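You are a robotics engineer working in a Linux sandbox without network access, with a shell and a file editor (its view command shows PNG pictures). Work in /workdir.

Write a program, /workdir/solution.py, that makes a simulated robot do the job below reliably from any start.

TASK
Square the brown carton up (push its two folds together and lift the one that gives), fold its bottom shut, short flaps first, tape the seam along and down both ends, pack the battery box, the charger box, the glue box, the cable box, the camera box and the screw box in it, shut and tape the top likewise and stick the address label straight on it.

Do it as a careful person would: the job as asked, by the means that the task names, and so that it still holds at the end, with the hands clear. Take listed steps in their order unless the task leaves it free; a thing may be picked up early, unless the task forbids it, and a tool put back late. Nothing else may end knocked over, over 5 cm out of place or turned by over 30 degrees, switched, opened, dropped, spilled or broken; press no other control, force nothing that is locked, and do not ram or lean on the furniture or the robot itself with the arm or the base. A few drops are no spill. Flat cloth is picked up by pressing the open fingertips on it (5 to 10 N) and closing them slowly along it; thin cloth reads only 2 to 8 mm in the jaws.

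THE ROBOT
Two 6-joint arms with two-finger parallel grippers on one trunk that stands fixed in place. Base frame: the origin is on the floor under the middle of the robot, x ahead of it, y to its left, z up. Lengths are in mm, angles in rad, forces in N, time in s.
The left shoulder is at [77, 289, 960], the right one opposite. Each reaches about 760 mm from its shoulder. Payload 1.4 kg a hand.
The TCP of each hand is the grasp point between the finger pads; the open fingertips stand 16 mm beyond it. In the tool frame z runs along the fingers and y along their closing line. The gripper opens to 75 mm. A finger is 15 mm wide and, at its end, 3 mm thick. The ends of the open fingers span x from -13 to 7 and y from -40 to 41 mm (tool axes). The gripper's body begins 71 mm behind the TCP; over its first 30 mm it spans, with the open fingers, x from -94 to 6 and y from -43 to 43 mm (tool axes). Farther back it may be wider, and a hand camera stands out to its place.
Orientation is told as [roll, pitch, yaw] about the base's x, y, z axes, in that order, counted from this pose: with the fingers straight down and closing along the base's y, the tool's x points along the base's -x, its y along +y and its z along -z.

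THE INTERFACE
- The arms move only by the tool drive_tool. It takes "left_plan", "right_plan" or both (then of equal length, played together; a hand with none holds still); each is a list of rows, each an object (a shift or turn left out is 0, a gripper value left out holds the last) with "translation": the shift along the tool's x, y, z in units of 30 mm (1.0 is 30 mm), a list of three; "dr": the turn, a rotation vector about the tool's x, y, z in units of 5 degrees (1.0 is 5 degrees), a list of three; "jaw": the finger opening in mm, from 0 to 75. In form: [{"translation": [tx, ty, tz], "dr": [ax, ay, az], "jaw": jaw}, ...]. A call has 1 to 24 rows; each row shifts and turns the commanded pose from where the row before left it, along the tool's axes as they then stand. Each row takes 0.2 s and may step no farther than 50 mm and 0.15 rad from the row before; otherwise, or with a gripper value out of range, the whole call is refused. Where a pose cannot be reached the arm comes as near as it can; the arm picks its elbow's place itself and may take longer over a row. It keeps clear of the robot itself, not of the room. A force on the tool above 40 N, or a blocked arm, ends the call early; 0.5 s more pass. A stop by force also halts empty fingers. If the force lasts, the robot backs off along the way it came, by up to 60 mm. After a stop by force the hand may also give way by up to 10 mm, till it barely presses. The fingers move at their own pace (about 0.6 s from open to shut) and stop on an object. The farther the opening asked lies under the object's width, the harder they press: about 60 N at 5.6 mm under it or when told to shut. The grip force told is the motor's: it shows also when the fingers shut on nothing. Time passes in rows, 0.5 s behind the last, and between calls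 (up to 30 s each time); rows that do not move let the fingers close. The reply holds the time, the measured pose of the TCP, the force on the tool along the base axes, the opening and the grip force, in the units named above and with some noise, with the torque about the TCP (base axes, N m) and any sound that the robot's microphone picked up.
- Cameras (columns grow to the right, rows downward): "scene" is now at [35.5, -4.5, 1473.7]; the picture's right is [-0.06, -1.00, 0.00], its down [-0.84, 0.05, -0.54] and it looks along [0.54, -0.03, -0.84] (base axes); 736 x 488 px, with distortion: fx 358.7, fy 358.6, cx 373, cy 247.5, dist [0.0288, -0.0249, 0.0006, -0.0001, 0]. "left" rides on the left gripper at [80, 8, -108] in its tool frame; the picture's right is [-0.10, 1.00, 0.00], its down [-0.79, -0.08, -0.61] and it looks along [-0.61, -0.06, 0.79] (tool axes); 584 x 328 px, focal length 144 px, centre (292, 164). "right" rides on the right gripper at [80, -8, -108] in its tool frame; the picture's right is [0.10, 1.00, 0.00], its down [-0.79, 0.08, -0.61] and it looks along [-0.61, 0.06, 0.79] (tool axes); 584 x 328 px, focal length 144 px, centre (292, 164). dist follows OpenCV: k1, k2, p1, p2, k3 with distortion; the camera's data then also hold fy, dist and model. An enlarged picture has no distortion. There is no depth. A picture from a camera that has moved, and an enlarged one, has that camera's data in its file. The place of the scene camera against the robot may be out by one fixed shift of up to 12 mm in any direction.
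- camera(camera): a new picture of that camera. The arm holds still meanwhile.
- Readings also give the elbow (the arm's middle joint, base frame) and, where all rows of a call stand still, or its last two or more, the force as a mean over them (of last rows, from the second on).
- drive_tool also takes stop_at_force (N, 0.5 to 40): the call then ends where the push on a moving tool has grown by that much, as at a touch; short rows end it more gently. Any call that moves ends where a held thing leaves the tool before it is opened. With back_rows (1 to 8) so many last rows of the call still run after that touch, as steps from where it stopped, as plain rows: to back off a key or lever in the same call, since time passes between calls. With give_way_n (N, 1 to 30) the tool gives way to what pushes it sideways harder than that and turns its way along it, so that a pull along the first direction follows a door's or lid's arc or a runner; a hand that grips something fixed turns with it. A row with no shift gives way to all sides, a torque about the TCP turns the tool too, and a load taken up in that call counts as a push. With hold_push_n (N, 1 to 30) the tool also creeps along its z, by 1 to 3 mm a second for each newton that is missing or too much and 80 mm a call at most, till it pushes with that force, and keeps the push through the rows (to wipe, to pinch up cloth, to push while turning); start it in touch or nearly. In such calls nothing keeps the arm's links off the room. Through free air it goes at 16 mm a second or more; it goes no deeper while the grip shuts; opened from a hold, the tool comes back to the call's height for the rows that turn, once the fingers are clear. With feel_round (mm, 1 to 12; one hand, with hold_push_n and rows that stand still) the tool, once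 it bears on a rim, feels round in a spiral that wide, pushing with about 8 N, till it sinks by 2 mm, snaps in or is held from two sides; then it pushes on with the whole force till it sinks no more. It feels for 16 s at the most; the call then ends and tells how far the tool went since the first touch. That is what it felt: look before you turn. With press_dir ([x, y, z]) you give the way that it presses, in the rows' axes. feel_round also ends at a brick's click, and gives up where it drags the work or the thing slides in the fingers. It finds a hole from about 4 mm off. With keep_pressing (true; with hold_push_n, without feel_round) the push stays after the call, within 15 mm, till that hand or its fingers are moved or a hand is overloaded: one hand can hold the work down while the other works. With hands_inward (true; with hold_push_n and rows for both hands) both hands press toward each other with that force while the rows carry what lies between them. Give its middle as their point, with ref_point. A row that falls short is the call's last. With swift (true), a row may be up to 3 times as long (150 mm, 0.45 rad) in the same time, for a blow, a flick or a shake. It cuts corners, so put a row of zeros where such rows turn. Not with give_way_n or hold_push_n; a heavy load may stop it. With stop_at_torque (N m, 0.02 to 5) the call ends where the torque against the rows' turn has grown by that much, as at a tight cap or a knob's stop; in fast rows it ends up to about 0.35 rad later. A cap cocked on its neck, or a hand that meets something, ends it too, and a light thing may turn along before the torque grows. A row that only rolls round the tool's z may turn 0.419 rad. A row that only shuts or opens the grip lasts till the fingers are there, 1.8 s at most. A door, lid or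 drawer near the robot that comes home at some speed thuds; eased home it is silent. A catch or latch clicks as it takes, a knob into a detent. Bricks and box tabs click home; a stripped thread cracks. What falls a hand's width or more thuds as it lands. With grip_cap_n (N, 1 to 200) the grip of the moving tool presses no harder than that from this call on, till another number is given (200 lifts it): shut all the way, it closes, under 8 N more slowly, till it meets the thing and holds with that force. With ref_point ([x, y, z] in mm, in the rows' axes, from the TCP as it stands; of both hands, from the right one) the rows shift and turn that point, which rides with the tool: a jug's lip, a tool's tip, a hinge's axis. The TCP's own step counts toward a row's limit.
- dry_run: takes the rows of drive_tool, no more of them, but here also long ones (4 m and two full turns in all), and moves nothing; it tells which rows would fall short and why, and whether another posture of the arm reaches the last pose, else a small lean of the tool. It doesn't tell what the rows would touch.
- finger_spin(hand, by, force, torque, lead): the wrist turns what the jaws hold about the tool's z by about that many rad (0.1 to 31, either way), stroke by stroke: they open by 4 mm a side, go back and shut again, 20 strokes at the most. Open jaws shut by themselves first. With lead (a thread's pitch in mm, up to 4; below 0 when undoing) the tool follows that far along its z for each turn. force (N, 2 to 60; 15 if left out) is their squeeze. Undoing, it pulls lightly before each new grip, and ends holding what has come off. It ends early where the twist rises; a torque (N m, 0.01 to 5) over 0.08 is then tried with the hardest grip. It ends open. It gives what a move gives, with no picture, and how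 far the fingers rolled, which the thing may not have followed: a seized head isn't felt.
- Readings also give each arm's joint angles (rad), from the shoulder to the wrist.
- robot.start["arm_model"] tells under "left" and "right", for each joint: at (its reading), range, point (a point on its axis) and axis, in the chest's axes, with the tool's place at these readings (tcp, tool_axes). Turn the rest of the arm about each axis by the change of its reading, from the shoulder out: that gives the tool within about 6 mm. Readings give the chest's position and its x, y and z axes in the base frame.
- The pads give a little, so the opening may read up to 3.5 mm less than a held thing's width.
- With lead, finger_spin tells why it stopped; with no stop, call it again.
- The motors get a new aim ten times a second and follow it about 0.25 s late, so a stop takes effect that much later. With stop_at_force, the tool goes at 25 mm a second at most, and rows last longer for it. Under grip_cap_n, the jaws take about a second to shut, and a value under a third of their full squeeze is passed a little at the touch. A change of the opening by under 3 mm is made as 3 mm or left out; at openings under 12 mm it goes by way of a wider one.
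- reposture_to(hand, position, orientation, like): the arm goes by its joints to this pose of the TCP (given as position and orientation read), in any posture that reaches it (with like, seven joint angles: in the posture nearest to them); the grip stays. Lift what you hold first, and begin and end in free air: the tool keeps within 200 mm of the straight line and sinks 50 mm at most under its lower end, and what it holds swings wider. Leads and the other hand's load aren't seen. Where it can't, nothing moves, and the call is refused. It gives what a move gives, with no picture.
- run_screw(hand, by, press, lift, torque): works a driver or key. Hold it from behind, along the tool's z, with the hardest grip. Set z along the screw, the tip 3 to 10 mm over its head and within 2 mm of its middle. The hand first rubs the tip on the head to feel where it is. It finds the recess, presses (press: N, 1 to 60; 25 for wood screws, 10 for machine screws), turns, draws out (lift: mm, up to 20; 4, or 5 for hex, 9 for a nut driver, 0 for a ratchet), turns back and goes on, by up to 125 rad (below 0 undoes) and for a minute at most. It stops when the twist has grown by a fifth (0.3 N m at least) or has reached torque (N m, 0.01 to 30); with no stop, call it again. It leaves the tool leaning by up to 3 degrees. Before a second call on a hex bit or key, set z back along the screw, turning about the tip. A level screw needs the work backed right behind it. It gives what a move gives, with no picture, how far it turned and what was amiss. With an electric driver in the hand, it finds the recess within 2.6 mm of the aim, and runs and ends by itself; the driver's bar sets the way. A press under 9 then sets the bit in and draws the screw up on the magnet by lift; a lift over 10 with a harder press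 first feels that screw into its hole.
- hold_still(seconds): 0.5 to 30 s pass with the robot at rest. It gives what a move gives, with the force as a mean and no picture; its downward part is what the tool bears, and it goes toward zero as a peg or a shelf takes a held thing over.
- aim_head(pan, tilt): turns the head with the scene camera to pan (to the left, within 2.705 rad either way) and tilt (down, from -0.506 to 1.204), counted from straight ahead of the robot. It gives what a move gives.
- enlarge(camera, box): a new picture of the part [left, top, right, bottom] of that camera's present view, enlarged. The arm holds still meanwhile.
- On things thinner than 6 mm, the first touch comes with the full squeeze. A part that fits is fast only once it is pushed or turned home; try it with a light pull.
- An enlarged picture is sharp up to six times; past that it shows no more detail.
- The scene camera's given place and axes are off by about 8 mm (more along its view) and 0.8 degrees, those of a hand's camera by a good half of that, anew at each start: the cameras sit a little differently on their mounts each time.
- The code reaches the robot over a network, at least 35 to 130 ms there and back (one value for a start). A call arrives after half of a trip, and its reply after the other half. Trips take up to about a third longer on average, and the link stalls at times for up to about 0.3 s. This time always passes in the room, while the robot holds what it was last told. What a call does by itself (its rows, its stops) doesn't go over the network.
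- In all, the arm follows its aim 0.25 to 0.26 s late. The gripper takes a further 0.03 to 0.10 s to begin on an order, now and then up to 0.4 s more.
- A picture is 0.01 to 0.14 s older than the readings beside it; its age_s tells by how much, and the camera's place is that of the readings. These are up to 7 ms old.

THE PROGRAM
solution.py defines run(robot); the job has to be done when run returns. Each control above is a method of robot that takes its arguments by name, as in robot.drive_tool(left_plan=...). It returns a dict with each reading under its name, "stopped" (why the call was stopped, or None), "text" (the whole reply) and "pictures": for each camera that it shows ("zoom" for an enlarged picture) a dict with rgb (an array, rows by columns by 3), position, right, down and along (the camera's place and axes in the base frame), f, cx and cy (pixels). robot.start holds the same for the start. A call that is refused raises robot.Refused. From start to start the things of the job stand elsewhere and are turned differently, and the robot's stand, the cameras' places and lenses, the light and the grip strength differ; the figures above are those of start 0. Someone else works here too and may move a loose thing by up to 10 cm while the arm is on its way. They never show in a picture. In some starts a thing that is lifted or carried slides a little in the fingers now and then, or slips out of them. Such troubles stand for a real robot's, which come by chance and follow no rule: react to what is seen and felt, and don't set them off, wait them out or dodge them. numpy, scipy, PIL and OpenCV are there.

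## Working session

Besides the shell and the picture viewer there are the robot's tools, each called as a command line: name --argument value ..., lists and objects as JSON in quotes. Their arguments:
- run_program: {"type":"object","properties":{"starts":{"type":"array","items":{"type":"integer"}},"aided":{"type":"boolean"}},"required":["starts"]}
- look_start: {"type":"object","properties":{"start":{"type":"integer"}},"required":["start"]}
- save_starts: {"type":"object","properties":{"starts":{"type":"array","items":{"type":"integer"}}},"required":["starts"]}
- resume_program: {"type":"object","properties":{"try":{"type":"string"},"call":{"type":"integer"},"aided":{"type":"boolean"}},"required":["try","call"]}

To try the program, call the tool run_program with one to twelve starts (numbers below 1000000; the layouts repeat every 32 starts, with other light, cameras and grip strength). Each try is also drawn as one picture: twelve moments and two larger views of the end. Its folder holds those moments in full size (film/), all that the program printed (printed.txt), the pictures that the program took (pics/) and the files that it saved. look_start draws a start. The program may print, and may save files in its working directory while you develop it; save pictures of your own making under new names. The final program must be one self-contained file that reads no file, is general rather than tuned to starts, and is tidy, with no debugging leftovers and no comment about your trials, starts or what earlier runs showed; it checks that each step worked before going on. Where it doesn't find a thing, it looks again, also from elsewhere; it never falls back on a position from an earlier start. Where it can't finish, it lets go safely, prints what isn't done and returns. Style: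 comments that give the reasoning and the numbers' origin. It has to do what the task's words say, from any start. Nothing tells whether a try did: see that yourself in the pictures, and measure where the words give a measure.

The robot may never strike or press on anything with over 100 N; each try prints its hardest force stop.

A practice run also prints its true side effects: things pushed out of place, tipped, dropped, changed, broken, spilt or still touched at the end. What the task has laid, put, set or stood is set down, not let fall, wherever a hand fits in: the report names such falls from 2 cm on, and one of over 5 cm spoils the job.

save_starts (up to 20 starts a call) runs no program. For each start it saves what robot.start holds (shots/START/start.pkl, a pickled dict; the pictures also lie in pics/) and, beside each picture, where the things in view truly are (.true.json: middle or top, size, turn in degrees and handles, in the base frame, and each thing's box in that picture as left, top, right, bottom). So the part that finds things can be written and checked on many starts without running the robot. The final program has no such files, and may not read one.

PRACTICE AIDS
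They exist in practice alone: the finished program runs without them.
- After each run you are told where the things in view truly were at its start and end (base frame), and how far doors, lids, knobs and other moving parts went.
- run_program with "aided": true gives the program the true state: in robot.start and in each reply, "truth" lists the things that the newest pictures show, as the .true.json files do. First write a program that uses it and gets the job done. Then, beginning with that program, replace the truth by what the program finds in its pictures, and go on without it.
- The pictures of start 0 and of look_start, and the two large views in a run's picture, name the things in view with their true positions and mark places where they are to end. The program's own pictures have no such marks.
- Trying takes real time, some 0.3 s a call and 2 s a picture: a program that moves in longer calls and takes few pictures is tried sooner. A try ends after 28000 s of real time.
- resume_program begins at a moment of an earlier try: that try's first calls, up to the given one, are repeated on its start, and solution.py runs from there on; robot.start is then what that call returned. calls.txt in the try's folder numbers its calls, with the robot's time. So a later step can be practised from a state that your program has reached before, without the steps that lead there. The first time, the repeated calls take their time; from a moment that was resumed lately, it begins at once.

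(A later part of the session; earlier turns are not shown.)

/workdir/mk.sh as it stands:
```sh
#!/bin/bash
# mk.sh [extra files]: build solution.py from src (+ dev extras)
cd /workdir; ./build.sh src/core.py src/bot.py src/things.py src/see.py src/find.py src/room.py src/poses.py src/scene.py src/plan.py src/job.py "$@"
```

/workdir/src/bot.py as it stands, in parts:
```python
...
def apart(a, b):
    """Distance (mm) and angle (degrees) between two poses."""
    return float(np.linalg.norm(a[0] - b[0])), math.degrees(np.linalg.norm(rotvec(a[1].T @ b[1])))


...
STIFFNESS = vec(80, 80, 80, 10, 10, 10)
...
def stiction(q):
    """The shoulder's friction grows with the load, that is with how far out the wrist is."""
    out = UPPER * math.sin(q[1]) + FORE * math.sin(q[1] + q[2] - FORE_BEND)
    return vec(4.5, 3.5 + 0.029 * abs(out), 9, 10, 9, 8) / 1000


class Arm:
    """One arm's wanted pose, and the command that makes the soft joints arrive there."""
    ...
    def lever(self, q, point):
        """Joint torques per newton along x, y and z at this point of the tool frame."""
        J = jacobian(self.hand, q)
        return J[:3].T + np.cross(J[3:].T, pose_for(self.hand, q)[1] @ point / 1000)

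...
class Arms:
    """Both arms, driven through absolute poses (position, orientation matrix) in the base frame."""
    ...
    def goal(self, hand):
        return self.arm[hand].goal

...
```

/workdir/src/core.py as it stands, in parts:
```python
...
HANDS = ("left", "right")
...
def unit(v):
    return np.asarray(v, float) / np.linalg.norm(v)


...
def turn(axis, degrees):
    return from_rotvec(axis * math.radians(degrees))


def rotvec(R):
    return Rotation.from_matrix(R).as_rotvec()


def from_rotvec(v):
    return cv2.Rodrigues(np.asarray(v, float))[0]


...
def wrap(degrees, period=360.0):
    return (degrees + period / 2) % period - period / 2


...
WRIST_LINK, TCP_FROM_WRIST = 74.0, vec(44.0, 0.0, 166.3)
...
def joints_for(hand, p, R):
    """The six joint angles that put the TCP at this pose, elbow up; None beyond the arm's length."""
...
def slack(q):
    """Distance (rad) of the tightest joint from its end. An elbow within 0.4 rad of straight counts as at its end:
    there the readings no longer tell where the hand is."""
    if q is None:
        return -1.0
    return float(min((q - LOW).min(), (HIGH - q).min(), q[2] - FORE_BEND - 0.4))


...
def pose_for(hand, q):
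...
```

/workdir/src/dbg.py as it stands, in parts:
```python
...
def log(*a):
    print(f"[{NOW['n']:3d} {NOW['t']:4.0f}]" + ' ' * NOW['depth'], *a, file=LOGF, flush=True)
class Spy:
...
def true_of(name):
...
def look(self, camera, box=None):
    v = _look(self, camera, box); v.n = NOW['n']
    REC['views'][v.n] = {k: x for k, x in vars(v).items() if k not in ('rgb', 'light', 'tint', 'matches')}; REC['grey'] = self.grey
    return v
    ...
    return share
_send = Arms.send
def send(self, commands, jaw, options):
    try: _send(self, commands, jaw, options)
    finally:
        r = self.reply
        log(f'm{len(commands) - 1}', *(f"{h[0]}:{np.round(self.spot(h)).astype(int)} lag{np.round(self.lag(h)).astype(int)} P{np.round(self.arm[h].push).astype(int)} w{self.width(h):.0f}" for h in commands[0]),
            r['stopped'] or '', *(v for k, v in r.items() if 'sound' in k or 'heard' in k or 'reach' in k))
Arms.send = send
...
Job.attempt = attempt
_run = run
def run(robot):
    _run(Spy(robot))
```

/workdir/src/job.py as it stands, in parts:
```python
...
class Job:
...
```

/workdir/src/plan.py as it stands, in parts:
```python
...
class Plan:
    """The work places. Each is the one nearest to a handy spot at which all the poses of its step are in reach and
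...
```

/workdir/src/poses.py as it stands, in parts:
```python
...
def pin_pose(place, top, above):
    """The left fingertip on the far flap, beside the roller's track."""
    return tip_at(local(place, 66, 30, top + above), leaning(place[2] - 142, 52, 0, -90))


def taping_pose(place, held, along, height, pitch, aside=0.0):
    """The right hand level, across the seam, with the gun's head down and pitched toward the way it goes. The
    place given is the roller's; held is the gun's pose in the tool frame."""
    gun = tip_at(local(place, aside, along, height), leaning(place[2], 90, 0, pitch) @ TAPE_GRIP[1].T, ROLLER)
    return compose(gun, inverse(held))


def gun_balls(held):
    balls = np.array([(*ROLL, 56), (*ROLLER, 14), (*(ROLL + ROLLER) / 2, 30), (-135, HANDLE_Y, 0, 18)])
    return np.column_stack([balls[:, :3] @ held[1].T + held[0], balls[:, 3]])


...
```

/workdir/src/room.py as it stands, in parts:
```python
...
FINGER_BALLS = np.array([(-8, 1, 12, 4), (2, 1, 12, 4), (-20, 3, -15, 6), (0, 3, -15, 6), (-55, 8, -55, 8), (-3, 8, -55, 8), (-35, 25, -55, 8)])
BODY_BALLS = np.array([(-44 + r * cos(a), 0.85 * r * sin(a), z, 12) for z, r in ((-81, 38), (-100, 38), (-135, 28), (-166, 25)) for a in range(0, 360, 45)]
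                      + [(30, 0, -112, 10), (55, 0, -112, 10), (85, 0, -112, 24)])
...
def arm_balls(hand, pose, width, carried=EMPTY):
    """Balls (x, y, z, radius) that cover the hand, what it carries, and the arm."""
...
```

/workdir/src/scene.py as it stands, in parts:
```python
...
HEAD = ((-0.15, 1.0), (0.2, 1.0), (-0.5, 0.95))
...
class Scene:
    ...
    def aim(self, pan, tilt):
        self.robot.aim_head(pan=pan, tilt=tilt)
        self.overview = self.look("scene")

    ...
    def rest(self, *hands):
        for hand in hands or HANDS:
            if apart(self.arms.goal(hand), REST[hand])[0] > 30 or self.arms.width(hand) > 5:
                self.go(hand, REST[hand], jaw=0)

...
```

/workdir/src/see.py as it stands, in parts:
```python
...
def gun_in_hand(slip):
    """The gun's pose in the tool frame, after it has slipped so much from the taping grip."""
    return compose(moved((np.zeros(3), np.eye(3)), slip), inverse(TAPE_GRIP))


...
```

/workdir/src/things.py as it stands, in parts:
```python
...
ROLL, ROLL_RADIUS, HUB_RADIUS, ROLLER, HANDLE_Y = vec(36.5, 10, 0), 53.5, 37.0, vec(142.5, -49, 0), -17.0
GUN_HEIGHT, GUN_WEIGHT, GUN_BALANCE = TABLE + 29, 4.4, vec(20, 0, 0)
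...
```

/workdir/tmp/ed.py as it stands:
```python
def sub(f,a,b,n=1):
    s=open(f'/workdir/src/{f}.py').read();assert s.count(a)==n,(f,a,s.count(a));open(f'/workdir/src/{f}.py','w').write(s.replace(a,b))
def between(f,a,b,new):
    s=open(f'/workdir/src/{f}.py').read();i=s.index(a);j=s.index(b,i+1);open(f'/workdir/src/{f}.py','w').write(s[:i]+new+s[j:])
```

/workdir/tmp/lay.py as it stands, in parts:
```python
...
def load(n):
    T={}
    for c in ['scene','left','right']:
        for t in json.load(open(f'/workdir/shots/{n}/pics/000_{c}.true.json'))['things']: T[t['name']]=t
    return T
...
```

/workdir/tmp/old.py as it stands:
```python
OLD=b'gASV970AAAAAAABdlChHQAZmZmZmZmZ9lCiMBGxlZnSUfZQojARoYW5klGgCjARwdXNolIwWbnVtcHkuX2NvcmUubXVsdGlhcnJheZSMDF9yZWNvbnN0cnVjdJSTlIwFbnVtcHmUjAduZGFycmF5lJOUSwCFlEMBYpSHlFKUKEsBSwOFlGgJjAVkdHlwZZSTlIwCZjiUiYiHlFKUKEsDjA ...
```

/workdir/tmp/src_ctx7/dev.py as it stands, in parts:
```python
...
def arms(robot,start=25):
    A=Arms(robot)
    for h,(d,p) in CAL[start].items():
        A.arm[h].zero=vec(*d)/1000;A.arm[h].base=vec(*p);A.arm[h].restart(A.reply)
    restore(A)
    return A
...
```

View /workdir/tmp/t.png

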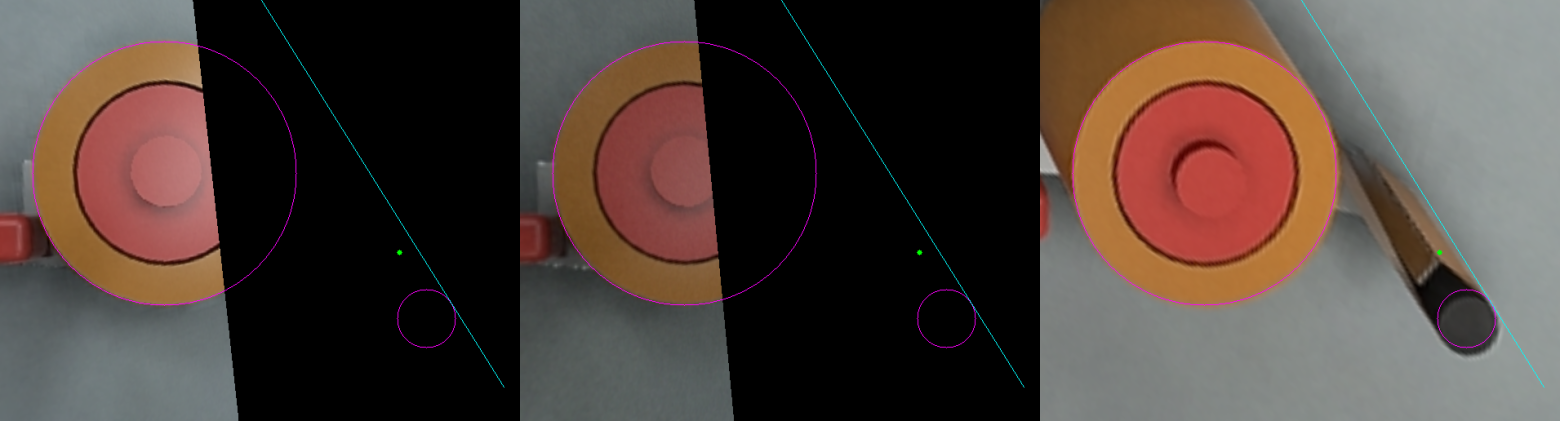

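```bash
cd /workdir && cat > tmp/q1.py <<'E'
src=open('tmp/rf.py').read().split("if __name__")[0];exec(src)
np.set_printoptions(precision=2,suppress=True,linewidth=200)
held=gun_in_hand(np.zeros(6))
class A: pass
arm=Arm.__new__(Arm);arm.hand='right';arm.point=held[0]+held[1]@ROLLER;arm.load=(GUN_WEIGHT,held[0]+held[1]@GUN_BALANCE)
for place in ((400,-77.5,40.4),(351,-124,42)):
  K=turn(Z,place[2])
  for al,z,g in ((-135,875,25),(0,940,20),(150,937,-55),(165,900,-58),(165,875,-58),(165,875,-40),(165,875,-30),(165,790,-58),(165,790,-35)):
    pose=taping_pose(place,held,al,z,g);q=joints_for('right',*pose)
    L=arm.lever(q,arm.point);C=K.T@L.T@(L/STIFFNESS[:,None])@K*1000
    b=arm_balls('right',pose,22)
    print(place,al,z,g,'q',q,'slack %.2f'%slack(q),'wrist',(pose[0]-pose[1]@TCP_FROM_WRIST).round(),'C',C[1].round(1),C[2].round(1),'fr',(np.abs(L[:,1])>1e-3)*stiction(q)*STIFFNESS/np.abs(L[:,1]))
E
python3 -W ignore tmp/q1.py; grep -n "^ *3[12][0-9]" runs/064_start26/calls.txt | sed -n 5,10p | cut -c1-300
```

```text
(400, -77.5, 40.4) -135 875 25 q [-0.22  0.33  2.02 -0.78  0.64  0.44] slack 0.61 wrist [ 446. -388. 1080.] C [-4.  12.7  0.3] [1.8 0.3 4.9] fr [ 0.84 51.89  9.68  2.19  2.16  0.51]
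(400, -77.5, 40.4) 0 940 20 q [ 0.1  -0.19  2.26 -0.49  0.97  0.35] slack 0.80 wrist [ 346. -271. 1156.] C [-4.3 11.3 -0.2] [ 3.8 -0.2  6.8] fr [  1.06 363.13  25.67   4.61   1.68   0.49]
(400, -77.5, 40.4) 150 937 -55 q [ 1.57  0.18  2.11 -0.73  2.44 -0.96] slack 0.67 wrist [  60.   66. 1102.] C [ 4.3  9.7 -1.6] [ 1.2 -1.6  5.6] fr [ 1.48 39.57  2.55  0.61  0.37  0.64]
(400, -77.5, 40.4) 165 900 -58 q [ 1.61  0.35  2.12 -0.89  2.48 -1.01] slack 0.63 wrist [  45.   83. 1055.] C [ 4.3  9.5 -1.7] [ 1.  -1.7  5.5] fr [ 1.54 15.88  2.34  0.65  0.36  0.68]
(400, -77.5, 40.4) 165 875 -58 q [ 1.61  0.41  2.15 -0.99  2.48 -1.01] slack 0.55 wrist [  45.   83. 1030.] C [ 4.4  9.6 -1.6] [ 1.  -1.6  5.4] fr [ 1.54 11.21  2.2   0.65  0.36  0.68]
(400, -77.5, 40.4) 165 875 -40 q [ 1.51  0.14  2.26 -0.83  2.37 -0.7 ] slack 0.70 wrist [  82.   40. 1081.] C [ 4.5 12.  -0.1] [ 2.5 -0.1  5.3] fr [ 1.54 10.05  2.08  0.49  0.43  0.51]
(400, -77.5, 40.4) 165 875 -30 q [ 1.42  0.    2.32 -0.75  2.29 -0.52] slack 0.73 wrist [ 106.   11. 1100.] C [ 4.3 12.8  1.2] [3.8 1.2 6. ] fr [1.54 9.42 2.09 0.45 0.48 0.47]
(400, -77.5, 40.4) 165 790 -58 q [ 1.61  0.68  2.19 -1.3   2.48 -1.01] slack 0.24 wrist [ 45.  83. 945.] C [ 4.7 10.  -1.5] [ 1.1 -1.5  5.2] fr [1.54 5.61 1.92 0.65 0.36 0.68]
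(400, -77.5, 40.4) 165 790 -35 q [ 1.47  0.33  2.42 -1.18  2.33 -0.61] slack 0.36 wrist [  94.   26. 1006.] C [ 4.9 12.9  0.8] [3.4 0.8 5. ] fr [1.54 4.86 1.72 0.47 0.45 0.49]
(351, -124, 42) -135 875 25 q [-0.37  0.24  2.14 -0.81  0.47  0.44] slack 0.44 wrist [ 405. -433. 1080.] C [-3.7 13.   0.9] [0.9 0.9 3.8] fr [ 0.94 30.15  5.87  1.36  2.51  0.52]
(351, -124, 42) 0 940 20 q [-0.08 -0.38  2.39 -0.44  0.76  0.35] slack 0.67 wrist [ 303. -319. 1156.] C [-4.4 11.7 -0.1] [ 2.4 -0.1  4.8] fr [  1.24 401.68  34.79   5.93   1.87   0.5 ]
(351, -124, 42) 150 937 -55 q [ 1.74 -0.    2.32 -0.75  2.58 -0.96] slack 0.53 wrist [   7.   10. 1102.] C [ 4.3  9.6 -2. ] [ 0.6 -2.   4.6] fr [ 1.89 34.87  2.55  0.62  0.37  0.65]
(351, -124, 42) 165 900 -58 q [ 1.78  0.19  2.33 -0.95  2.62 -1.01] slack 0.49 wrist [  -9.   27. 1055.] C [ 4.3  9.4 -2.2] [ 0.4 -2.2  4.7] fr [ 1.99 14.25  2.3   0.66  0.36  0.69]
(351, -124, 42) 165 875 -58 q [ 1.78  0.26  2.37 -1.06  2.62 -1.01] slack 0.47 wrist [  -9.   27. 1030.] C [ 4.4  9.5 -2.2] [ 0.4 -2.2  4.6] fr [ 1.99 10.06  2.16  0.66  0.36  0.69]
(351, -124, 42) 165 875 -40 q [ 1.68 -0.06  2.47 -0.84  2.52 -0.7 ] slack 0.58 wrist [  30.  -16. 1081.] C [ 4.5 12.2 -0.4] [ 1.6 -0.4  3.9] fr [1.99 8.59 2.08 0.49 0.43 0.52]
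(351, -124, 42) 165 875 -30 q [ 1.59 -0.23  2.53 -0.72  2.43 -0.52] slack 0.53 wrist [  55.  -44. 1100.] C [ 4.4 13.   1.1] [2.8 1.1 4.5] fr [1.99 7.73 2.11 0.44 0.48 0.48]
(351, -124, 42) 165 790 -58 q [ 1.78  0.59  2.41 -1.43  2.62 -1.01] slack 0.10 wrist [ -9.  27. 945.] C [ 4.7 10.1 -2.2] [ 0.4 -2.2  4.3] fr [1.99 5.03 1.89 0.66 0.36 0.69]
(351, -124, 42) 165 790 -35 q [ 1.64  0.17  2.66 -1.25  2.48 -0.61] slack 0.28 wrist [  42.  -29. 1006.] C [ 5.  13.4  0.5] [2.3 0.5 3.5] fr [1.99 4.08 1.68 0.46 0.45 0.5 ]
314:314 560.3 s drive_tool
315:315 561.2 s drive_tool
316:316 563.0 s drive_tool
317:317 564.2 s drive_tool
318:318 565.6 s drive_tool
319:319 566.3 s drive_tool
```

```bash
cd /workdir && cat res.sh; grep -n "def true_roller" -A8 -r tmp/*.py src/dev.py | head -14; cat tmp/ed.py; python3 - <<'E'
import json,glob
t=json.load(open(glob.glob('/workdir/shots/0/pics/*scene*.true.json')[0]))
print(str(t)[:900])
E
```

```text
#!/bin/bash
# res.sh TRYDIR file... : build dev program for resume_program, with the arms' state of that try embedded
cd /workdir; t=$1; shift
python3 -c "
import base64;print('OLD=%r'%base64.b64encode(open('runs/$t/states.pkl','rb').read()))" > tmp/old.py
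./build.sh src/core.py src/bot.py src/dev.py tmp/old.py "$@"
tmp/tape.py:1:def true_roller(A):
tmp/tape.py-2-    g=truth(A.reply,'gun').get('red tape gun')
tmp/tape.py-3-    if not g or 'MOCK' in globals(): return A.spot('right')
tmp/tape.py-4-    p,R=A.pose('right');c=np.array(g['centre']);d=unit(c-g['handles'][0]);z=-R[:,2];z=unit(z-d*(z@d))
tmp/tape.py-5-    gx=from_rotvec(-z*math.atan2(18,93.5))@d;gy=np.cross(z,gx)
tmp/tape.py-6-    return c+141.5*gx-50.5*gy
tmp/tape.py-7-def roll_along(A,c,yaw,way,S,pr=None,step=7):
tmp/tape.py-8-    """way: (along,z,normal angle,gamma,N)"""
tmp/tape.py-9-    h='right';K=turn(Z,yaw);T=K@Y
def sub(f,a,b,n=1):
    s=open(f'/workdir/src/{f}.py').read();assert s.count(a)==n,(f,a,s.count(a));open(f'/workdir/src/{f}.py','w').write(s.replace(a,b))
def between(f,a,b,new):
    s=open(f'/workdir/src/{f}.py').read();i=s.index(a);j=s.index(b,i+1);open(f'/workdir/src/{f}.py','w').write(s[:i]+new+s[j:])
{'time_s': 0.0, 'things': [{'name': 'battery box', 'centre': [346.0, 21.0, 749.0], 'size': [88.0, 52.0, 18.0], 'yaw': -77.0, 'tilt': 0, 'foot_top_z': [740.0, 758.0], 'box': [337, 290, 382, 324]}, {'name': 'brown carton inside', 'top': [457.0, -125.0, 828.0], 'size': [228.0, 158.0], 'yaw': -102.0}, {'name': 'charger box', 'centre': [384.0, 131.0, 757.0], 'size': [72.0, 46.0, 34.0], 'yaw': -24.0, 'tilt': 0, 'foot_top_z': [740.0, 774.0], 'box': [292, 273, 327, 313]}, {'name': 'glue box', 'centre': [626.0, 223.0, 753.0], 'size': [104.0, 30.0, 26.0], 'yaw': -175.0, 'tilt': 0, 'foot_top_z': [740.0, 766.0]}, {'name': 'cable box', 'centre': [577.0, 56.0, 752.0], 'size': [84.0, 44.0, 24.0], 'yaw': -111.0, 'tilt': 0, 'foot_top_z': [740.0, 764.0], 'box': [332, 210, 362, 236]}, {'name': 'camera box', 'centre': [453.0, 259.0, 751.0], 'size': [56.0, 42.0, 22.0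], 'yaw': 21.0, 'tilt': 0, 'foot_top_z': [
```

```bash
cd /workdir && cat > rs.sh <<'E'
#!/bin/bash
# rs.sh RUN "step name" [files]: build for resume_program at the start of that step of that run (prints the call number)
cd /workdir; t=$1; s=$2; shift; shift
python3 - "$t" "$s" <<'P'
import pickle,base64,sys,glob
d=glob.glob(f'/workdir/runs/{sys.argv[1]}*')[0]
n,name,st=[x for x in pickle.load(open(d+'/rec.pkl','rb'))['states'] if x[1]==sys.argv[2]][0]
open('/workdir/tmp/old.py','w').write(f'OLD={(n,name,base64.b64encode(st))!r}\n');print(d,'call',n)
P
./mk.sh src/dbg.py tmp/old.py "$@"
E
chmod +x rs.sh; python3 - <<'E'
exec(open('/workdir/tmp/ed.py').read())
sub('dbg',"""            r['stopped'] or '', *(v for k, v in r.items() if 'sound' in k or 'heard' in k or 'reach' in k))""",
"""            r['stopped'] or '', *(v for k, v in r.items() if 'sound' in k or 'heard' in k or 'reach' in k), *(w(self) for w in WATCH))""")
sub('dbg',"_send = Arms.send\n","""WATCH = []
def true_roller(arms):
    g = TRUTH['red tape gun']; p, R = arms.pose('right'); c = np.array(g['centre']); d = unit(c - g['handles'][0]); z = -R[:, 2]; z = unit(z - d * (z @ d))
    gx = from_rotvec(-z * math.atan2(18, 93.5)) @ d
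    return c + 141.5 * gx - 50.5 * np.cross(z, gx), gx
def watch_carton(arms): return '| ' + true_of('carton')
def watch_roller(arms):
    t = TRUTH['inside']; K = turn(Z, wrap(t['yaw'], 180) + 90); p, gx = true_roller(arms); g = K.T @ gx
    return f"| roller {np.round(K.T @ (p - t['top'])).astype(int)} g{math.degrees(math.atan2(g[1], -g[2])):.0f} skew{math.degrees(g[0]):.0f} in {t['top']} {t['yaw']}"
_send = Arms.send
""")
between('dbg',"_run = run","    _run(Spy(robot))","""OLD = None
_steps = Job.steps
def steps(self):
    s = _steps(self)
    if not OLD: return s
    import base64
    world, arm, self.scene.on_table, self.scene.feeder, self.scene.grey, self.held, self.packed, self.gun_home, plan = pickle.loads(base64.b64decode(OLD[2]))
    self.world.update(world); self.plan = Plan.__new__(Plan); vars(self.plan).update(plan, scene=self.scene)
    for h in HANDS:
        vars(self.arms.arm[h]).update(arm[h]); log(h, 'off', apart(self.arms.pose(h), self.arms.goal(h)))
    self.scene.aim(*HEAD[0])
    return s[[name for name, _ in s].index(OLD[1]):]
Job.steps = steps
_run = run
def run(robot):
""")
E
cat > tmp/x_flap.py <<'E'
STOP_AFTER='tape the bottom'
_ctf=Job.come_to_flaps
def come_to_flaps(self,*a):
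    _ctf(self,*a);self.scene.look('right');WATCH[:]=[watch_carton]
Job.come_to_flaps=come_to_flaps
_cc=Job.check_carton
def check_carton(self,*a):
    WATCH[:]=[];_cc(self,*a)
Job.check_carton=check_carton
_sg=Job.see_gun_in_hand
def see_gun_in_hand(self):
    r=_sg(self);self.scene.look('scene');WATCH[:]=[watch_roller];return r
Job.see_gun_in_hand=see_gun_in_hand
E
./rs.sh 064_start26 "fold the long bottom flaps" tmp/x_flap.py; sed -n 226,229p runs/064_start26/calls.txt
```

```text
/workdir/runs/064_start26 call 227
226 404.7 s drive_tool
227 404.7 s enlarge
228 404.9 s enlarge
229 410.5 s drive_tool
```

resume_program --try "064_start26" --call 227 --aided true

```text
start 26: the program ran to its end; ended at 609 s after 112 calls; force stops 0; side effects: none; picture: runs/065_start26/film.png
truly, at the start (base frame, mm): brown carton middle [390.0, -155.0, 742.0], turned -90.0 degrees; battery box middle [256.0, 39.0, 749.0], turned 30.0 degrees; brown carton inside top [345.0, -155.0, 828.0], turned -90.0 degrees; charger box middle [313.0, 295.0, 757.0], turned 63.0 degrees; glue box middle [221.0, 191.0, 753.0], turned -89.0 degrees; cable box middle [287.0, 148.0, 752.0], turned 101.0 degrees; camera box middle [505.0, 207.0, 751.0], turned 126.0 degrees; screw box middle [414.0, 137.0, 750.0], turned -177.0 degrees; address label middle [565.0, 100.0, 815.0], turned -90.0 degrees; brown carton left bottom flap middle [300.0, -120.0, 749.0], turned to 0.0 degrees (shut 90.0, open 0.0); brown carton front bottom flap middle [296.0, -155.0, 742.0], turned to 0.0 degrees (shut 90.0, open 0.0); brown carton left wall middle [390.0, -120.0, 749.0], turned to 2.0 degrees (shut 90.0, open 0.0); brown carton left top flap middle [480.0, -120.0, 749.0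], turned to 0.0 degrees (shut 90.0, open 0.0); brown carton front top flap middle [484.0, -155.0, 742.0], turned to 0.0 degrees (shut 90.0, open 0.0); brown carton back bottom flap middle [296.0, -325.0, 752.0], turned to 0.0 degrees (shut 90.0, open 0.0); brown carton back wall middle [390.0, -325.0, 752.0], turned to 178.0 degrees (shut 90.0, open 0.0)
truly, at the end (base frame, mm): brown carton middle [316.0, -124.0, 876.0], turned -47.0 degrees; battery box middle [237.0, 371.0, 749.0], turned 90.0 degrees; brown carton inside top [380.0, -64.0, 921.0], turned -47.0 degrees; charger box middle [313.0, 295.0, 757.0], turned 63.0 degrees; glue box middle [221.0, 191.0, 753.0], turned -89.0 degrees; cable box middle [399.0, 368.0, 752.0], turned 90.0 degrees; camera box middle [321.0, 399.0, 751.0], turned -180.0 degrees; screw box middle [414.0, 137.0, 750.0], turned -177.0 degrees; address label middle [565.0, 100.0, 815.0], turned -90.0 degrees; red tape gun middle [443.0, -640.0, 769.0], turned 17.0 degrees
truly, parts that move: brown carton left bottom flap turns from 90 (shut) to 0 (open) degrees: 0 at the start, -0.4 to 161.6 on the way, 95.3 at the end; brown carton front bottom flap turns from 90 (shut) to 0 (open) degrees: 0 at the start, -0.1 to 90.3 on the way, 90.2 at the end; brown carton left wall turns from 90 (shut) to 0 (open) degrees: 2 at the start, 2 to 135 on the way, 89.7 at the end; brown carton left top flap turns from 90 (shut) to 0 (open) degrees: 0 at the start, 0 to 0 on the way, 0 at the end; brown carton front top flap turns from 90 (shut) to 0 (open) degrees: 0 at the start, 0 to 1.4 on the way, 1 at the end; brown carton back bottom flap turns from 90 (shut) to 0 (open) degrees: 0 at the start, 0 to 90.3 on the way, 90.3 at the end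; brown carton back wall turns from 90 (shut) to 0 (open) degrees: 178 at the start, 45 to 178 on the way, 90.3 at the end; brown carton back top flap turns from 90 (shut) to 0 (open) degrees: 0 at the start, 0 to 1.1 on the way, 1.1 at the end
Not done: tape the bottom; stand it upright; pack the battery box; pack the charger box; pack the glue box; pack the cable box; pack the camera box; pack the screw box; fold the short top flaps; fold the long top flaps; tape the top; stick the label on; put the tape gun back; clear the hands
```

```bash
cd /workdir && cat runs/065_start26/log.txt | grep -E '\| |off|FIT' | sed 's/ w0//g; s/inside//; s/\.0//g' | cut -c1-210
```

```text
[  0    0] left off (2.3328670170069747, 0.2238521724403433)
[  0    0] right off (2.2017286828997906, 0.6081558413311599)
[  3  406]  FIT carton 0.95 [3] [383.  -97.   -0.9  90.   87.8   1.7  85.8  -0.5  -0.4  -2.3   1.    0.    1. ] | true  [384, -100, 921] -91 rw=90 rb=91 
[ 12  424]  m4 l:[311 -72 995] lag[-3 -3  3] P[ 5  0 -1] r:[ 452 -120  996] lag[6 2 2] P[-5  0 -1]  |  [379, -105, 921] -99 rw=92 rb=91 fb=13 lb=96 lw=92 bb=13 
[ 13  425]  m4 l:[320 -74 993] lag[ 6 -2 -1] P[ 4  0 -2] r:[ 447 -120  994] lag[-7  2 -2] P[-3  0 -2]  |  [379, -105, 921] -99 rw=92 rb=91 fb=20 lb=96 lw=92 bb=16 
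[ 14  427]  m4 l:[341 -77 979] lag[1 1 3] P[ 4  0 -4] r:[ 432 -118  987] lag[-8  0 -5] P[-4  0 -4]  |  [379, -105, 921] -99 rw=92 rb=91 fb=43 lb=96 lw=92 bb=30 
[ 15  428]  m2 l:[341 -77 980] lag[1 1 2] P[ 4  0 -4] r:[ 421 -118  981] lag[2 1 1] P[-5  0 -5]  |  [379, -106, 921] -100 rw=92 rb=91 fb=44 lb=96 lw=92 bb=39 
[ 16  429]  m4 l:[351 -78 964] lag[0 2 2] P[ 3  0 -4] r:[ 405 -117  962] lag[10 -1  4] P[-3  0 -6]  |  [378, -106, 921] -100 rw=92 rb=91 fb=60 lb=96 lw=92 bb=61 
[ 17  430]  m3 l:[356 -80 947] lag[-3  3  1] P[ 1  0 -5] r:[ 411 -117  949] lag[ 1  0 -1] P[-1  0 -5]  |  [377, -106, 921] -100 rw=92 rb=91 fb=76 lb=96 lw=92 bb=69 
[ 18  431]  m2 l:[352 -81 933] lag[-1  4 -1] P[ 0  0 -4] r:[ 425 -116  941] lag[-10  -2  -9] P[ 0  0 -5]  |  [375, -105, 921] -100 rw=92 rb=91 fb=90 lb=96 lw=92 bb=71 
[ 19  432]  m2 l:[353 -82 933] lag[-2  5 -1] P[ 0  0 -5] r:[ 425 -116  938] lag[-9 -1 -6] P[ 0  0 -7]  |  [375, -105, 921] -100 rw=92 rb=91 fb=90 lb=96 lw=92 bb=74 
[ 20  433]  m2 l:[350 -83 930] lag[0 7 2] P[ 0  0 -9] r:[ 423 -118  930] lag[-7  0  2] P[ 0  0 -9]  |  [373, -105, 921] -100 rw=92 rb=91 fb=90 lb=96 lw=92 bb=85 
[ 22  445]  m19 l:[ 343   73 1003] lag[3 1 2] P[0 0 0] r:[ 420 -268 1004] lag[0 0 1] P[0 0 0]  |  [358, -91, 921] -104 rw=88 rb=91 fb=53 lb=96 lw=88 bb=50 
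[ 25  456]  FIT carton 0.60 [25] [357.  -86.7 -12.5  90.2  87.8  47.8  85.8  53.    2.   -2.3   0.2   0.6   1. ] | true  [358, -91, 921] -104 rw=88 rb=91 rt=-0 
[ 26  456]  FIT carton 10 [26] [355.8 -87.1 -14.   87.9  86.6  50.   85.3  54.2   0.8  -2.3   3.5   2.4   1. ] | true  [358, -91, 921] -104 rw=88 rb=91 rt=-0 
[ 30  464]   FIT carton 0.87 [29, 30] [356.4 -86.7 -14.1  87.7  86.6  50.   85.3  54.2   0.8  -2.3   3.5   2.4   1. ] | true  [358, -91, 921] -104 rw=88 rb=91 fb=53 lb=96 lw=88 rt=-0 lt=0 
[ 46  488]  FIT carton 0.90 [46] [396.8 -77.9  41.8  88.2  86.6  50.6  83.7  52.2   0.5  -4.7   1.2   1.7   1. ] | true  [400, -83, 921] -49 
[ 48  492]   FIT gun 0.99 [48] [ 432.9 -636.5   19.3] | true [433, -639, 769] 19 tilt 0 @48
[ 58  501]  FIT carton 0.91 [58] [396.7 -77.9  41.8  88.2  86.6  50.5  83.5  52.2   0.5  -5.    2.3   1.7   1. ] | true  [400, -83, 921] -49 
[ 71  526]    FIT slip 0.74 [70, 71] [-3.7  0.4  2.5  0.9 -1.6  0.2] | true [577, -276, 991] 129 tilt 91 @71
[ 73  528]   m3 r:[ 493 -196  876] lag[-3  1 -1] P[0 0 0] w22  | roller [  -4 -145  -40] g25 skew0 in [397, -84, 921] -48
[ 74  529]   m3 r:[ 473 -175  876] lag[10 -7 -1] P[-3  3  0] w22  rip | roller [ -10 -121  -39] g27 skew-2 in [397, -84, 921] -48
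[ 75  530]   m2 r:[ 474 -167  875] lag[ 5 -4  0] P[-3  3  0] w22  | roller [  -3 -115  -41] g26 skew-1 in [397, -84, 921] -48
[ 76  532]   m7 r:[ 473 -162  921] lag[ 2 -3 -3] P[-3  3  1] w22  rip | roller [   0 -110    5] g26 skew0 in [397, -84, 921] -48
[ 77  533]   m2 r:[ 448 -141  939] lag[ 24 -22 -15] P[-3  3  1] w22  | roller [ -7 -76  24] g30 skew-2 in [397, -84, 921] -48
[ 78  535]   m8 r:[ 434 -128  935] lag[13 -3  7] P[-1  1 -4] w22  rip | roller [ -7 -56  21] g24 skew-2 in [397, -84, 921] -48
[ 79  537]   m6 r:[ 421 -104  935] lag[ 8 -4  0] P[-1  1 -6] w22  rip | roller [  0 -31  19] g21 skew-1 in [397, -84, 921] -48
[ 80  538]   m6 r:[398 -79 936] lag[ 7 -2 -1] P[-1  1 -6] w22  rip | roller [ 0  3 19] g21 skew-1 in [397, -84, 921] -48
[ 81  540]   m4 l:[366 -44 973] lag[ 1 -1 -2] P[0 0 0] w42  | roller [-2  4 20] g22 skew-1 in [397, -84, 921] -48
[ 82  543]   m14 l:[423 -12 966] lag[3 1 4] P[0 0 0]  | roller [-1  5 20] g22 skew-1 in [397, -84, 921] -48
[ 83  545]   m7 l:[422  -8 924] lag[ 4 -4  6] P[  0   0 -11]  | roller [-1  5 20] g22 skew-1 in [397, -84, 921] -48
[ 84  548]   m10 r:[377 -53 936] lag[ 5 -3  0] P[-1  1 -6] w22  rip, rip | roller [ 0 39 20] g11 skew-1 in [397, -84, 921] -48
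[ 85  550]   m10 r:[354 -28 937] lag[ 4 -2  0] P[-1  1 -6] w22  rip, rip | roller [-1 72 20] g1 skew-1 in [397, -84, 921] -48
[ 86  554]   m17 r:[335  -3 937] lag[ 2 -5 -1] P[-1  1 -6] w22  rip | roller [  2 100  19] g-25 skew0 in [397, -84, 921] -48
[ 87  558]   m17 r:[314  18 938] lag[ 2 -5 -1] P[-1  1 -6] w22  rip, rip | roller [  2 129  18] g-50 skew0 in [397, -84, 921] -48
[ 88  560]   m4 r:[306  25 938] lag[ 2 -5  0] P[-1  1 -4] w22  | roller [  0 138  20] g-56 skew0 in [397, -84, 921] -48
[ 89  560]   m1 r:[304  27 938] lag[ 2 -4  0] P[-1  1 -4] w22  | roller [ -1 142  19] g-55 skew-0 in [397, -84, 921] -48
[ 90  561]   m1 r:[295  35 931] lag[ 7 -9  6] P[-1  1 -4] w22  | roller [  0 156  12] g-54 skew1 in [397, -84, 921] -48
[ 91  562]   m1 r:[289  38 916] lag[ 11 -10  21] P[-1  1 -4] w22  | roller [ -2 162  -5] g-52 skew0 in [397, -84, 921] -48
[ 92  564]   m6 r:[291  35 909] lag[0 6 3] P[ 3 -3 -1] w22  | roller [ -2 161 -11] g-60 skew-0 in [397, -84, 921] -48
[ 93  565]   m2 r:[294  38 899] lag[1 1 1] P[ 3 -3 -1] w22  | roller [  2 161 -20] g-60 skew-0 in [397, -84, 921] -48
[ 94  566]   m4 r:[294  38 874] lag[1 1 1] P[ 3 -3 -1] w22  rip | roller [  3 162 -46] g-59 skew0 in [397, -84, 921] -48
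[ 95  568]   m5 r:[278  57 872] lag[0 0 3] P[0 0 0] w22  | roller [  0 184 -49] g-46 skew-1 in [397, -84, 921] -48
[ 96  570]   m8 r:[265  71 872] lag[ 1 -2  0] P[0 0 0] w22  | roller [  0 202 -49] g-26 skew-1 in [397, -84, 921] -48
[ 97  572]   m10 r:[265  71 983] lag[ 1 -2  2] P[0 0 0] w22  snap | roller [ -3 204  61] g-25 skew-1 in [397, -84, 921] -48
[ 98  574]   m5 l:[424  16 967] lag[2 3 3] P[0 0 0]  | roller [ -2 204  62] g-25 skew-1 in [397, -84, 921] -48
[ 99  579]  m20 l:[151 539 983] lag[0 4 1] P[0 0 0]  | roller [  0 206  61] g-25 skew-0 in [397, -84, 921] -48
[100  585]   m24 r:[ 289  -92 1001] lag[ 295 -544 -177] P[0 0 0] w22  | roller [-94  68  81] g2 skew-17 in [397, -84, 921] -48
[101  591]   m24 r:[ 411 -139 1001] lag[ 172 -497 -177] P[0 0 0] w22  | roller [-27 -54  73] g50 skew16 in [397, -84, 921] -48
[102  596]   m24 r:[ 542 -492 1036] lag[  42 -144 -212] P[0 0 0] w22  | roller [-168 -403  104] g-69 skew56 in [397, -84, 921] -48
[103  599]   m13 r:[ 582 -642  828] lag[ 1  6 -4] P[0 0 0] w22  | roller [-236 -544 -104] g-84 skew52 in [397, -84, 921] -48
[104  600]   m4 r:[ 582 -641  783] lag[ 2  5 -4] P[0 0 0] w22  | roller [-236 -543 -150] g-82 skew52 in [397, -84, 921] -48
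[105  601]   m1 r:[ 583 -639  781] lag[ 1  3 -2] P[0 0 0] w22  | roller [-235 -542 -150] g-83 skew52 in [397, -84, 921] -48
[106  602]   m1 r:[ 586 -637  781] lag[-2  1 -2] P[0 0 0] w22  | roller [-231 -542 -150] g-85 skew53 in [397, -84, 921] -48
[107  603]   m3 r:[ 591 -638  781] lag[ -8   2 -14] P[0 0 0] w22  | roller [-228 -548 -151] g-87 skew53 in [397, -84, 921] -48
[108  604]   m1 r:[ 392 -670  751] lag[-4  0  2] P[0 0 0] w38  | roller [-230 -550 -150] g-91 skew52 in [397, -84, 921] -48
[109  606]   m4 r:[ 391 -667  808] lag[-4 -3  1] P[0 0 0] w38  | roller [-231 -550 -151] g-90 skew52 in [397, -84, 921] -48
[110  606]   FIT gun 0.98 [110] [ 442.2 -637.7   17.4] | true [443, -640, 769] 17 tilt 0 @110
[112  609]  FIT carton 0.91 [112] [376.8 -59.4  43.8  89.3  90.   88.4  90.   90.    0.3  -6.2   2.3   1.6   1. ] | true  [380, -64, 921] -47 
```

```bash
cd /workdir && grep -h "shut_long_flaps" runs/062_start19/log.txt | head -1; cat > tmp/q2.py <<'E'
src=open('tmp/rf.py').read().split("if __name__")[0];exec(src)
np.set_printoptions(precision=0,suppress=True,linewidth=200)
held=gun_in_hand(np.zeros(6))
for tag,place,als in (('062 bad',(422,-72,42.5),(153,)),('064 bad',(399.7,-77.5,40.4),(163,)),('065 ok',(396.7,-77.9,41.8),(155,)),('055 ok',(417,-80,42),(154,)),('19',(351,-124,42),(160,))):
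  L=arm_balls('left',pin_pose(place,930,0),0)
  L=np.vstack([L,(80,289,960,50)])
  for z in (905,875):
    pose=taping_pose(place,held,als[0],z,-58)
    R=arm_balls('right',pose,22,gun_balls(held))
    D=np.linalg.norm(R[:,None,:3]-L[:,:3],axis=2)-R[:,3:]-L[:,3]
    n=len(FINGER_BALLS)*2+len(BODY_BALLS)
    for name,sl in (('hand',slice(0,n)),('gun',slice(n,n+4)),('arm',slice(n+4,None))):
        i,j=np.unravel_index(D[sl].argmin(),D[sl].shape);print(tag,z,name,round(D[sl].min()),R[sl][i],L[j],end=' | ')
    print()
E
python3 -W ignore tmp/q2.py
```

```text
[262  485]   > shut_long_flaps [425.4 -67.8  41.9]
062 bad 905 hand 37 [ 225.  160. 1051.    4.] [ 217.  241. 1092.   50.] | 062 bad 905 gun -6 [ 171.  202. 1079.   18.] [ 217.  241. 1092.   50.] | 062 bad 905 arm 125 [  69.   67. 1060.   42.] [ 171.  258. 1048.   50.] | 
062 bad 875 hand 53 [ 138.  156. 1020.    8.] [ 171.  258. 1048.   50.] | 062 bad 875 gun -11 [ 171.  202. 1049.   18.] [ 171.  258. 1048.   50.] | 062 bad 875 arm 126 [  69.   67. 1030.   42.] [ 171.  258. 1048.   50.] | 
064 bad 905 hand 31 [ 205.  169. 1051.    4.] [ 209.  239. 1099.   50.] | 064 bad 905 gun -15 [ 153.  213. 1079.   18.] [ 165.  257. 1053.   50.] | 064 bad 905 arm 120 [  46.   82. 1060.   42.] [ 165.  257. 1053.   50.] | 
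064 bad 875 hand 43 [ 169.  170. 1006.    6.] [ 165.  257. 1053.   50.] | 064 bad 875 gun -22 [ 153.  213. 1049.   18.] [ 165.  257. 1053.   50.] | 064 bad 875 arm 117 [  46.   82. 1030.   42.] [ 122.  275. 1006.   50.] | 
065 ok 905 hand 46 [ 202.  158. 1051.    4.] [ 202.  241. 1106.   50.] | 065 ok 905 gun -5 [ 148.  200. 1079.   18.] [ 161.  258. 1057.   50.] | 065 ok 905 arm 132 [  44.   67. 1060.   42.] [ 161.  258. 1057.   50.] | 
065 ok 875 hand 57 [ 166.  158. 1006.    6.] [ 161.  258. 1057.   50.] | 065 ok 875 gun -8 [ 148.  200. 1049.   18.] [ 161.  258. 1057.   50.] | 065 ok 875 arm 131 [  44.   67. 1030.   42.] [ 120.  275. 1009.   50.] | 
055 ok 905 hand 40 [ 222.  155. 1051.    4.] [ 215.  238. 1093.   50.] | 055 ok 905 gun -4 [ 168.  197. 1079.   18.] [ 215.  238. 1093.   50.] | 055 ok 905 arm 129 [  65.   63. 1060.   42.] [ 170.  256. 1049.   50.] | 
055 ok 875 hand 56 [ 186.  154. 1006.    6.] [ 170.  256. 1049.   50.] | 055 ok 875 gun -8 [ 168.  197. 1049.   18.] [ 170.  256. 1049.   50.] | 055 ok 875 arm 129 [  65.   63. 1030.   42.] [ 170.  256. 1049.   50.] | 
19 905 hand 79 [ 143.  125. 1031.    4.] [ 143.  252. 1068.   50.] | 19 905 gun 28 [ 205.   38. 1011.   56.] [ 311.   57. 1009.   24.] | 19 905 arm 181 [  -5.   23. 1060.   42.] [ 143.  252. 1068.   50.] | 
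19 875 hand 90 [ 143.  125. 1001.    4.] [ 143.  252. 1068.   50.] | 19 875 gun 31 [205.  38. 981.  56.] [ 311.   57. 1009.   24.] | 19 875 arm 182 [  -5.   23. 1030.   42.] [ 110.  271. 1014.   50.] | 
```

```bash
cd /workdir && sed -n '/^def run/,$p' runs/061*/solution.py | head -50; head -c 700 runs/061*/printed.txt
```

```text
def run(robot):
    A=Arms(robot);A.swing_to({h:(vec(250,SIDE[h]*520,1000),turn(Z,SIDE[h]*50)@DOWN) for h in HANDS},jaw={h:0 for h in HANDS});out=[]
    for y in (0,-60,-120):
        for k,v in steps(420,y).items():
            if k in('short','pack'): continue
            for i,(h,(p,R)) in enumerate(v):
                if gap(arm_balls(h,(p-110*X,R),0),[STAND])>25: continue
                for d in (60,40,20,0,-20):
                    if reach(h,p+d*X,R)>.02: break
                else: continue
                qs=[A.arm[h].q,joints_for(h,p+d*X+50*Z,R)]
                if slack(qs[1])<0: qs[1]=joints_for(h,p+d*X,R)
                way=[pose_for(h,qs[0]+(qs[1]-qs[0])*t) for t in np.linspace(.1,1,10)]+[(p+d*X,R)]+[(p-e*X,R) for e in range(-d+20,130,20)]
                rows=[];a=A.arm[h].sent
                for b in way: rows.append(dict(translation=(a[1].T@(b[0]-a[0])/30).tolist(),dr=(np.degrees(rotvec(a[1].T@b[1]))/5).tolist()));a=b
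                out.append((k,i,y,h,way,robot.dry_run(**{h+'_plan':rows})['text']))
    pickle.dump(out,open('probe.pkl','wb'));print(len(out))
60
```

```bash
cd /workdir && cat > tmp/x_probe.py <<'E'
def run(robot):
    job=Job(robot);A=job.arms;job.scene.rest();out=[];held=gun_in_hand(np.zeros(6))
    for top,g,yaw,y in itertools.product((875,790,985),(-58,-25),(35,50),(-20,-80,-140,-200)):
        pose=lambda x:taping_pose((x,y,yaw),held,165 if g<-40 else 200,top,g)
        q1=joints_for('right',*pose(480))
        if slack(q1)<0: continue
        q0=A.arm['right'].q;qm=joints_for('right',*taping_pose((480,-100,42),held,0,1000,0))
        way=[pose_for('right',q0+(qm-q0)*t) for t in (.33,.66,1)]+[pose_for('right',qm+(q1-qm)*t) for t in (.33,.66,1)]+[pose(x) for x in range(465,240,-15)]
        rows=[];a=A.arm['right'].sent
        for b in way: rows.append(dict(translation=(a[1].T@(b[0]-a[0])/30).tolist(),dr=(np.degrees(rotvec(a[1].T@b[1]))/5).tolist()));a=b
        out.append(((top,g,yaw,y),way,robot.dry_run(right_plan=rows)['text']))
    pickle.dump(out,open('probe.pkl','wb'));print(len(out))
E
./mk.sh src/dbg.py tmp/x_probe.py
```

```text
(no output)
```

run_program --starts '[19]' --aided true

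```text
start 19: the program ran to its end; ended at 10 s after 48 calls; force stops 0; side effects: none; picture: runs/066_start19/film.png
truly, at the start (base frame, mm): battery box middle [333.0, 139.0, 749.0], turned -29.0 degrees; brown carton inside top [439.0, -35.0, 828.0], turned -75.0 degrees; charger box middle [343.0, 254.0, 757.0], turned -23.0 degrees; glue box middle [514.0, 265.0, 753.0], turned 80.0 degrees; cable box middle [321.0, 376.0, 752.0], turned -53.0 degrees; camera box middle [673.0, 101.0, 751.0], turned -119.0 degrees; screw box middle [441.0, 265.0, 750.0], turned 91.0 degrees; address label middle [633.0, 225.0, 815.0], turned -80.0 degrees; brown carton left bottom flap middle [386.0, -13.0, 749.0], turned to 0.0 degrees (shut 90.0, open 0.0); brown carton front bottom flap middle [391.0, -48.0, 742.0], turned to 0.0 degrees (shut 90.0, open 0.0); brown carton left wall middle [473.0, 11.0, 749.0], turned to 2.0 degrees (shut 90.0, open 0.0); brown carton back bottom flap middle [436.0, -212.0, 752.0], turned to 0.0 degrees (shut 90.0, open 0.0); brown carton back wall middle [526.0, -187.0, 752.0], turned to 178.0 degrees (shut 90.0, open 0.0); brown carton left top flap middle [560.0, 34.0, 749.0], turned to 0.0 degrees (shut 90.0, open 0.0); label feeder middle [659.0, 230.0, 777.0], turned -80.0 degrees; brown carton back top flap middle [617.0, -163.0, 752.0], turned to 0.0 degrees (shut 90.0, open 0.0)
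truly, at the end (base frame, mm): battery box middle [333.0, 139.0, 749.0], turned -29.0 degrees; brown carton inside top [439.0, -35.0, 828.0], turned -75.0 degrees; charger box middle [343.0, 254.0, 757.0], turned -23.0 degrees; glue box middle [514.0, 265.0, 753.0], turned 80.0 degrees; cable box middle [321.0, 376.0, 752.0], turned -53.0 degrees; camera box middle [673.0, 101.0, 751.0], turned -119.0 degrees; screw box middle [441.0, 265.0, 750.0], turned 91.0 degrees; address label middle [633.0, 225.0, 815.0], turned -80.0 degrees
truly, parts that move: brown carton left bottom flap turns from 90 (shut) to 0 (open) degrees: 0 at the start, 0 to 0 on the way, 0 at the end; brown carton front bottom flap turns from 90 (shut) to 0 (open) degrees: 0 at the start, 0 to 0 on the way, 0 at the end; brown carton left wall turns from 90 (shut) to 0 (open) degrees: 2 at the start, 2 to 2 on the way, 2 at the end; brown carton back bottom flap turns from 90 (shut) to 0 (open) degrees: 0 at the start, 0 to 0 on the way, 0 at the end; brown carton back wall turns from 90 (shut) to 0 (open) degrees: 178 at the start, 178 to 178 on the way, 178 at the end; brown carton left top flap turns from 90 (shut) to 0 (open) degrees: 0 at the start, 0 to 0 on the way, 0 at the end; brown carton back top flap turns from 90 (shut) to 0 (open) degrees: 0 at the start, 0 to 0 on the way, 0 at the end
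46
```

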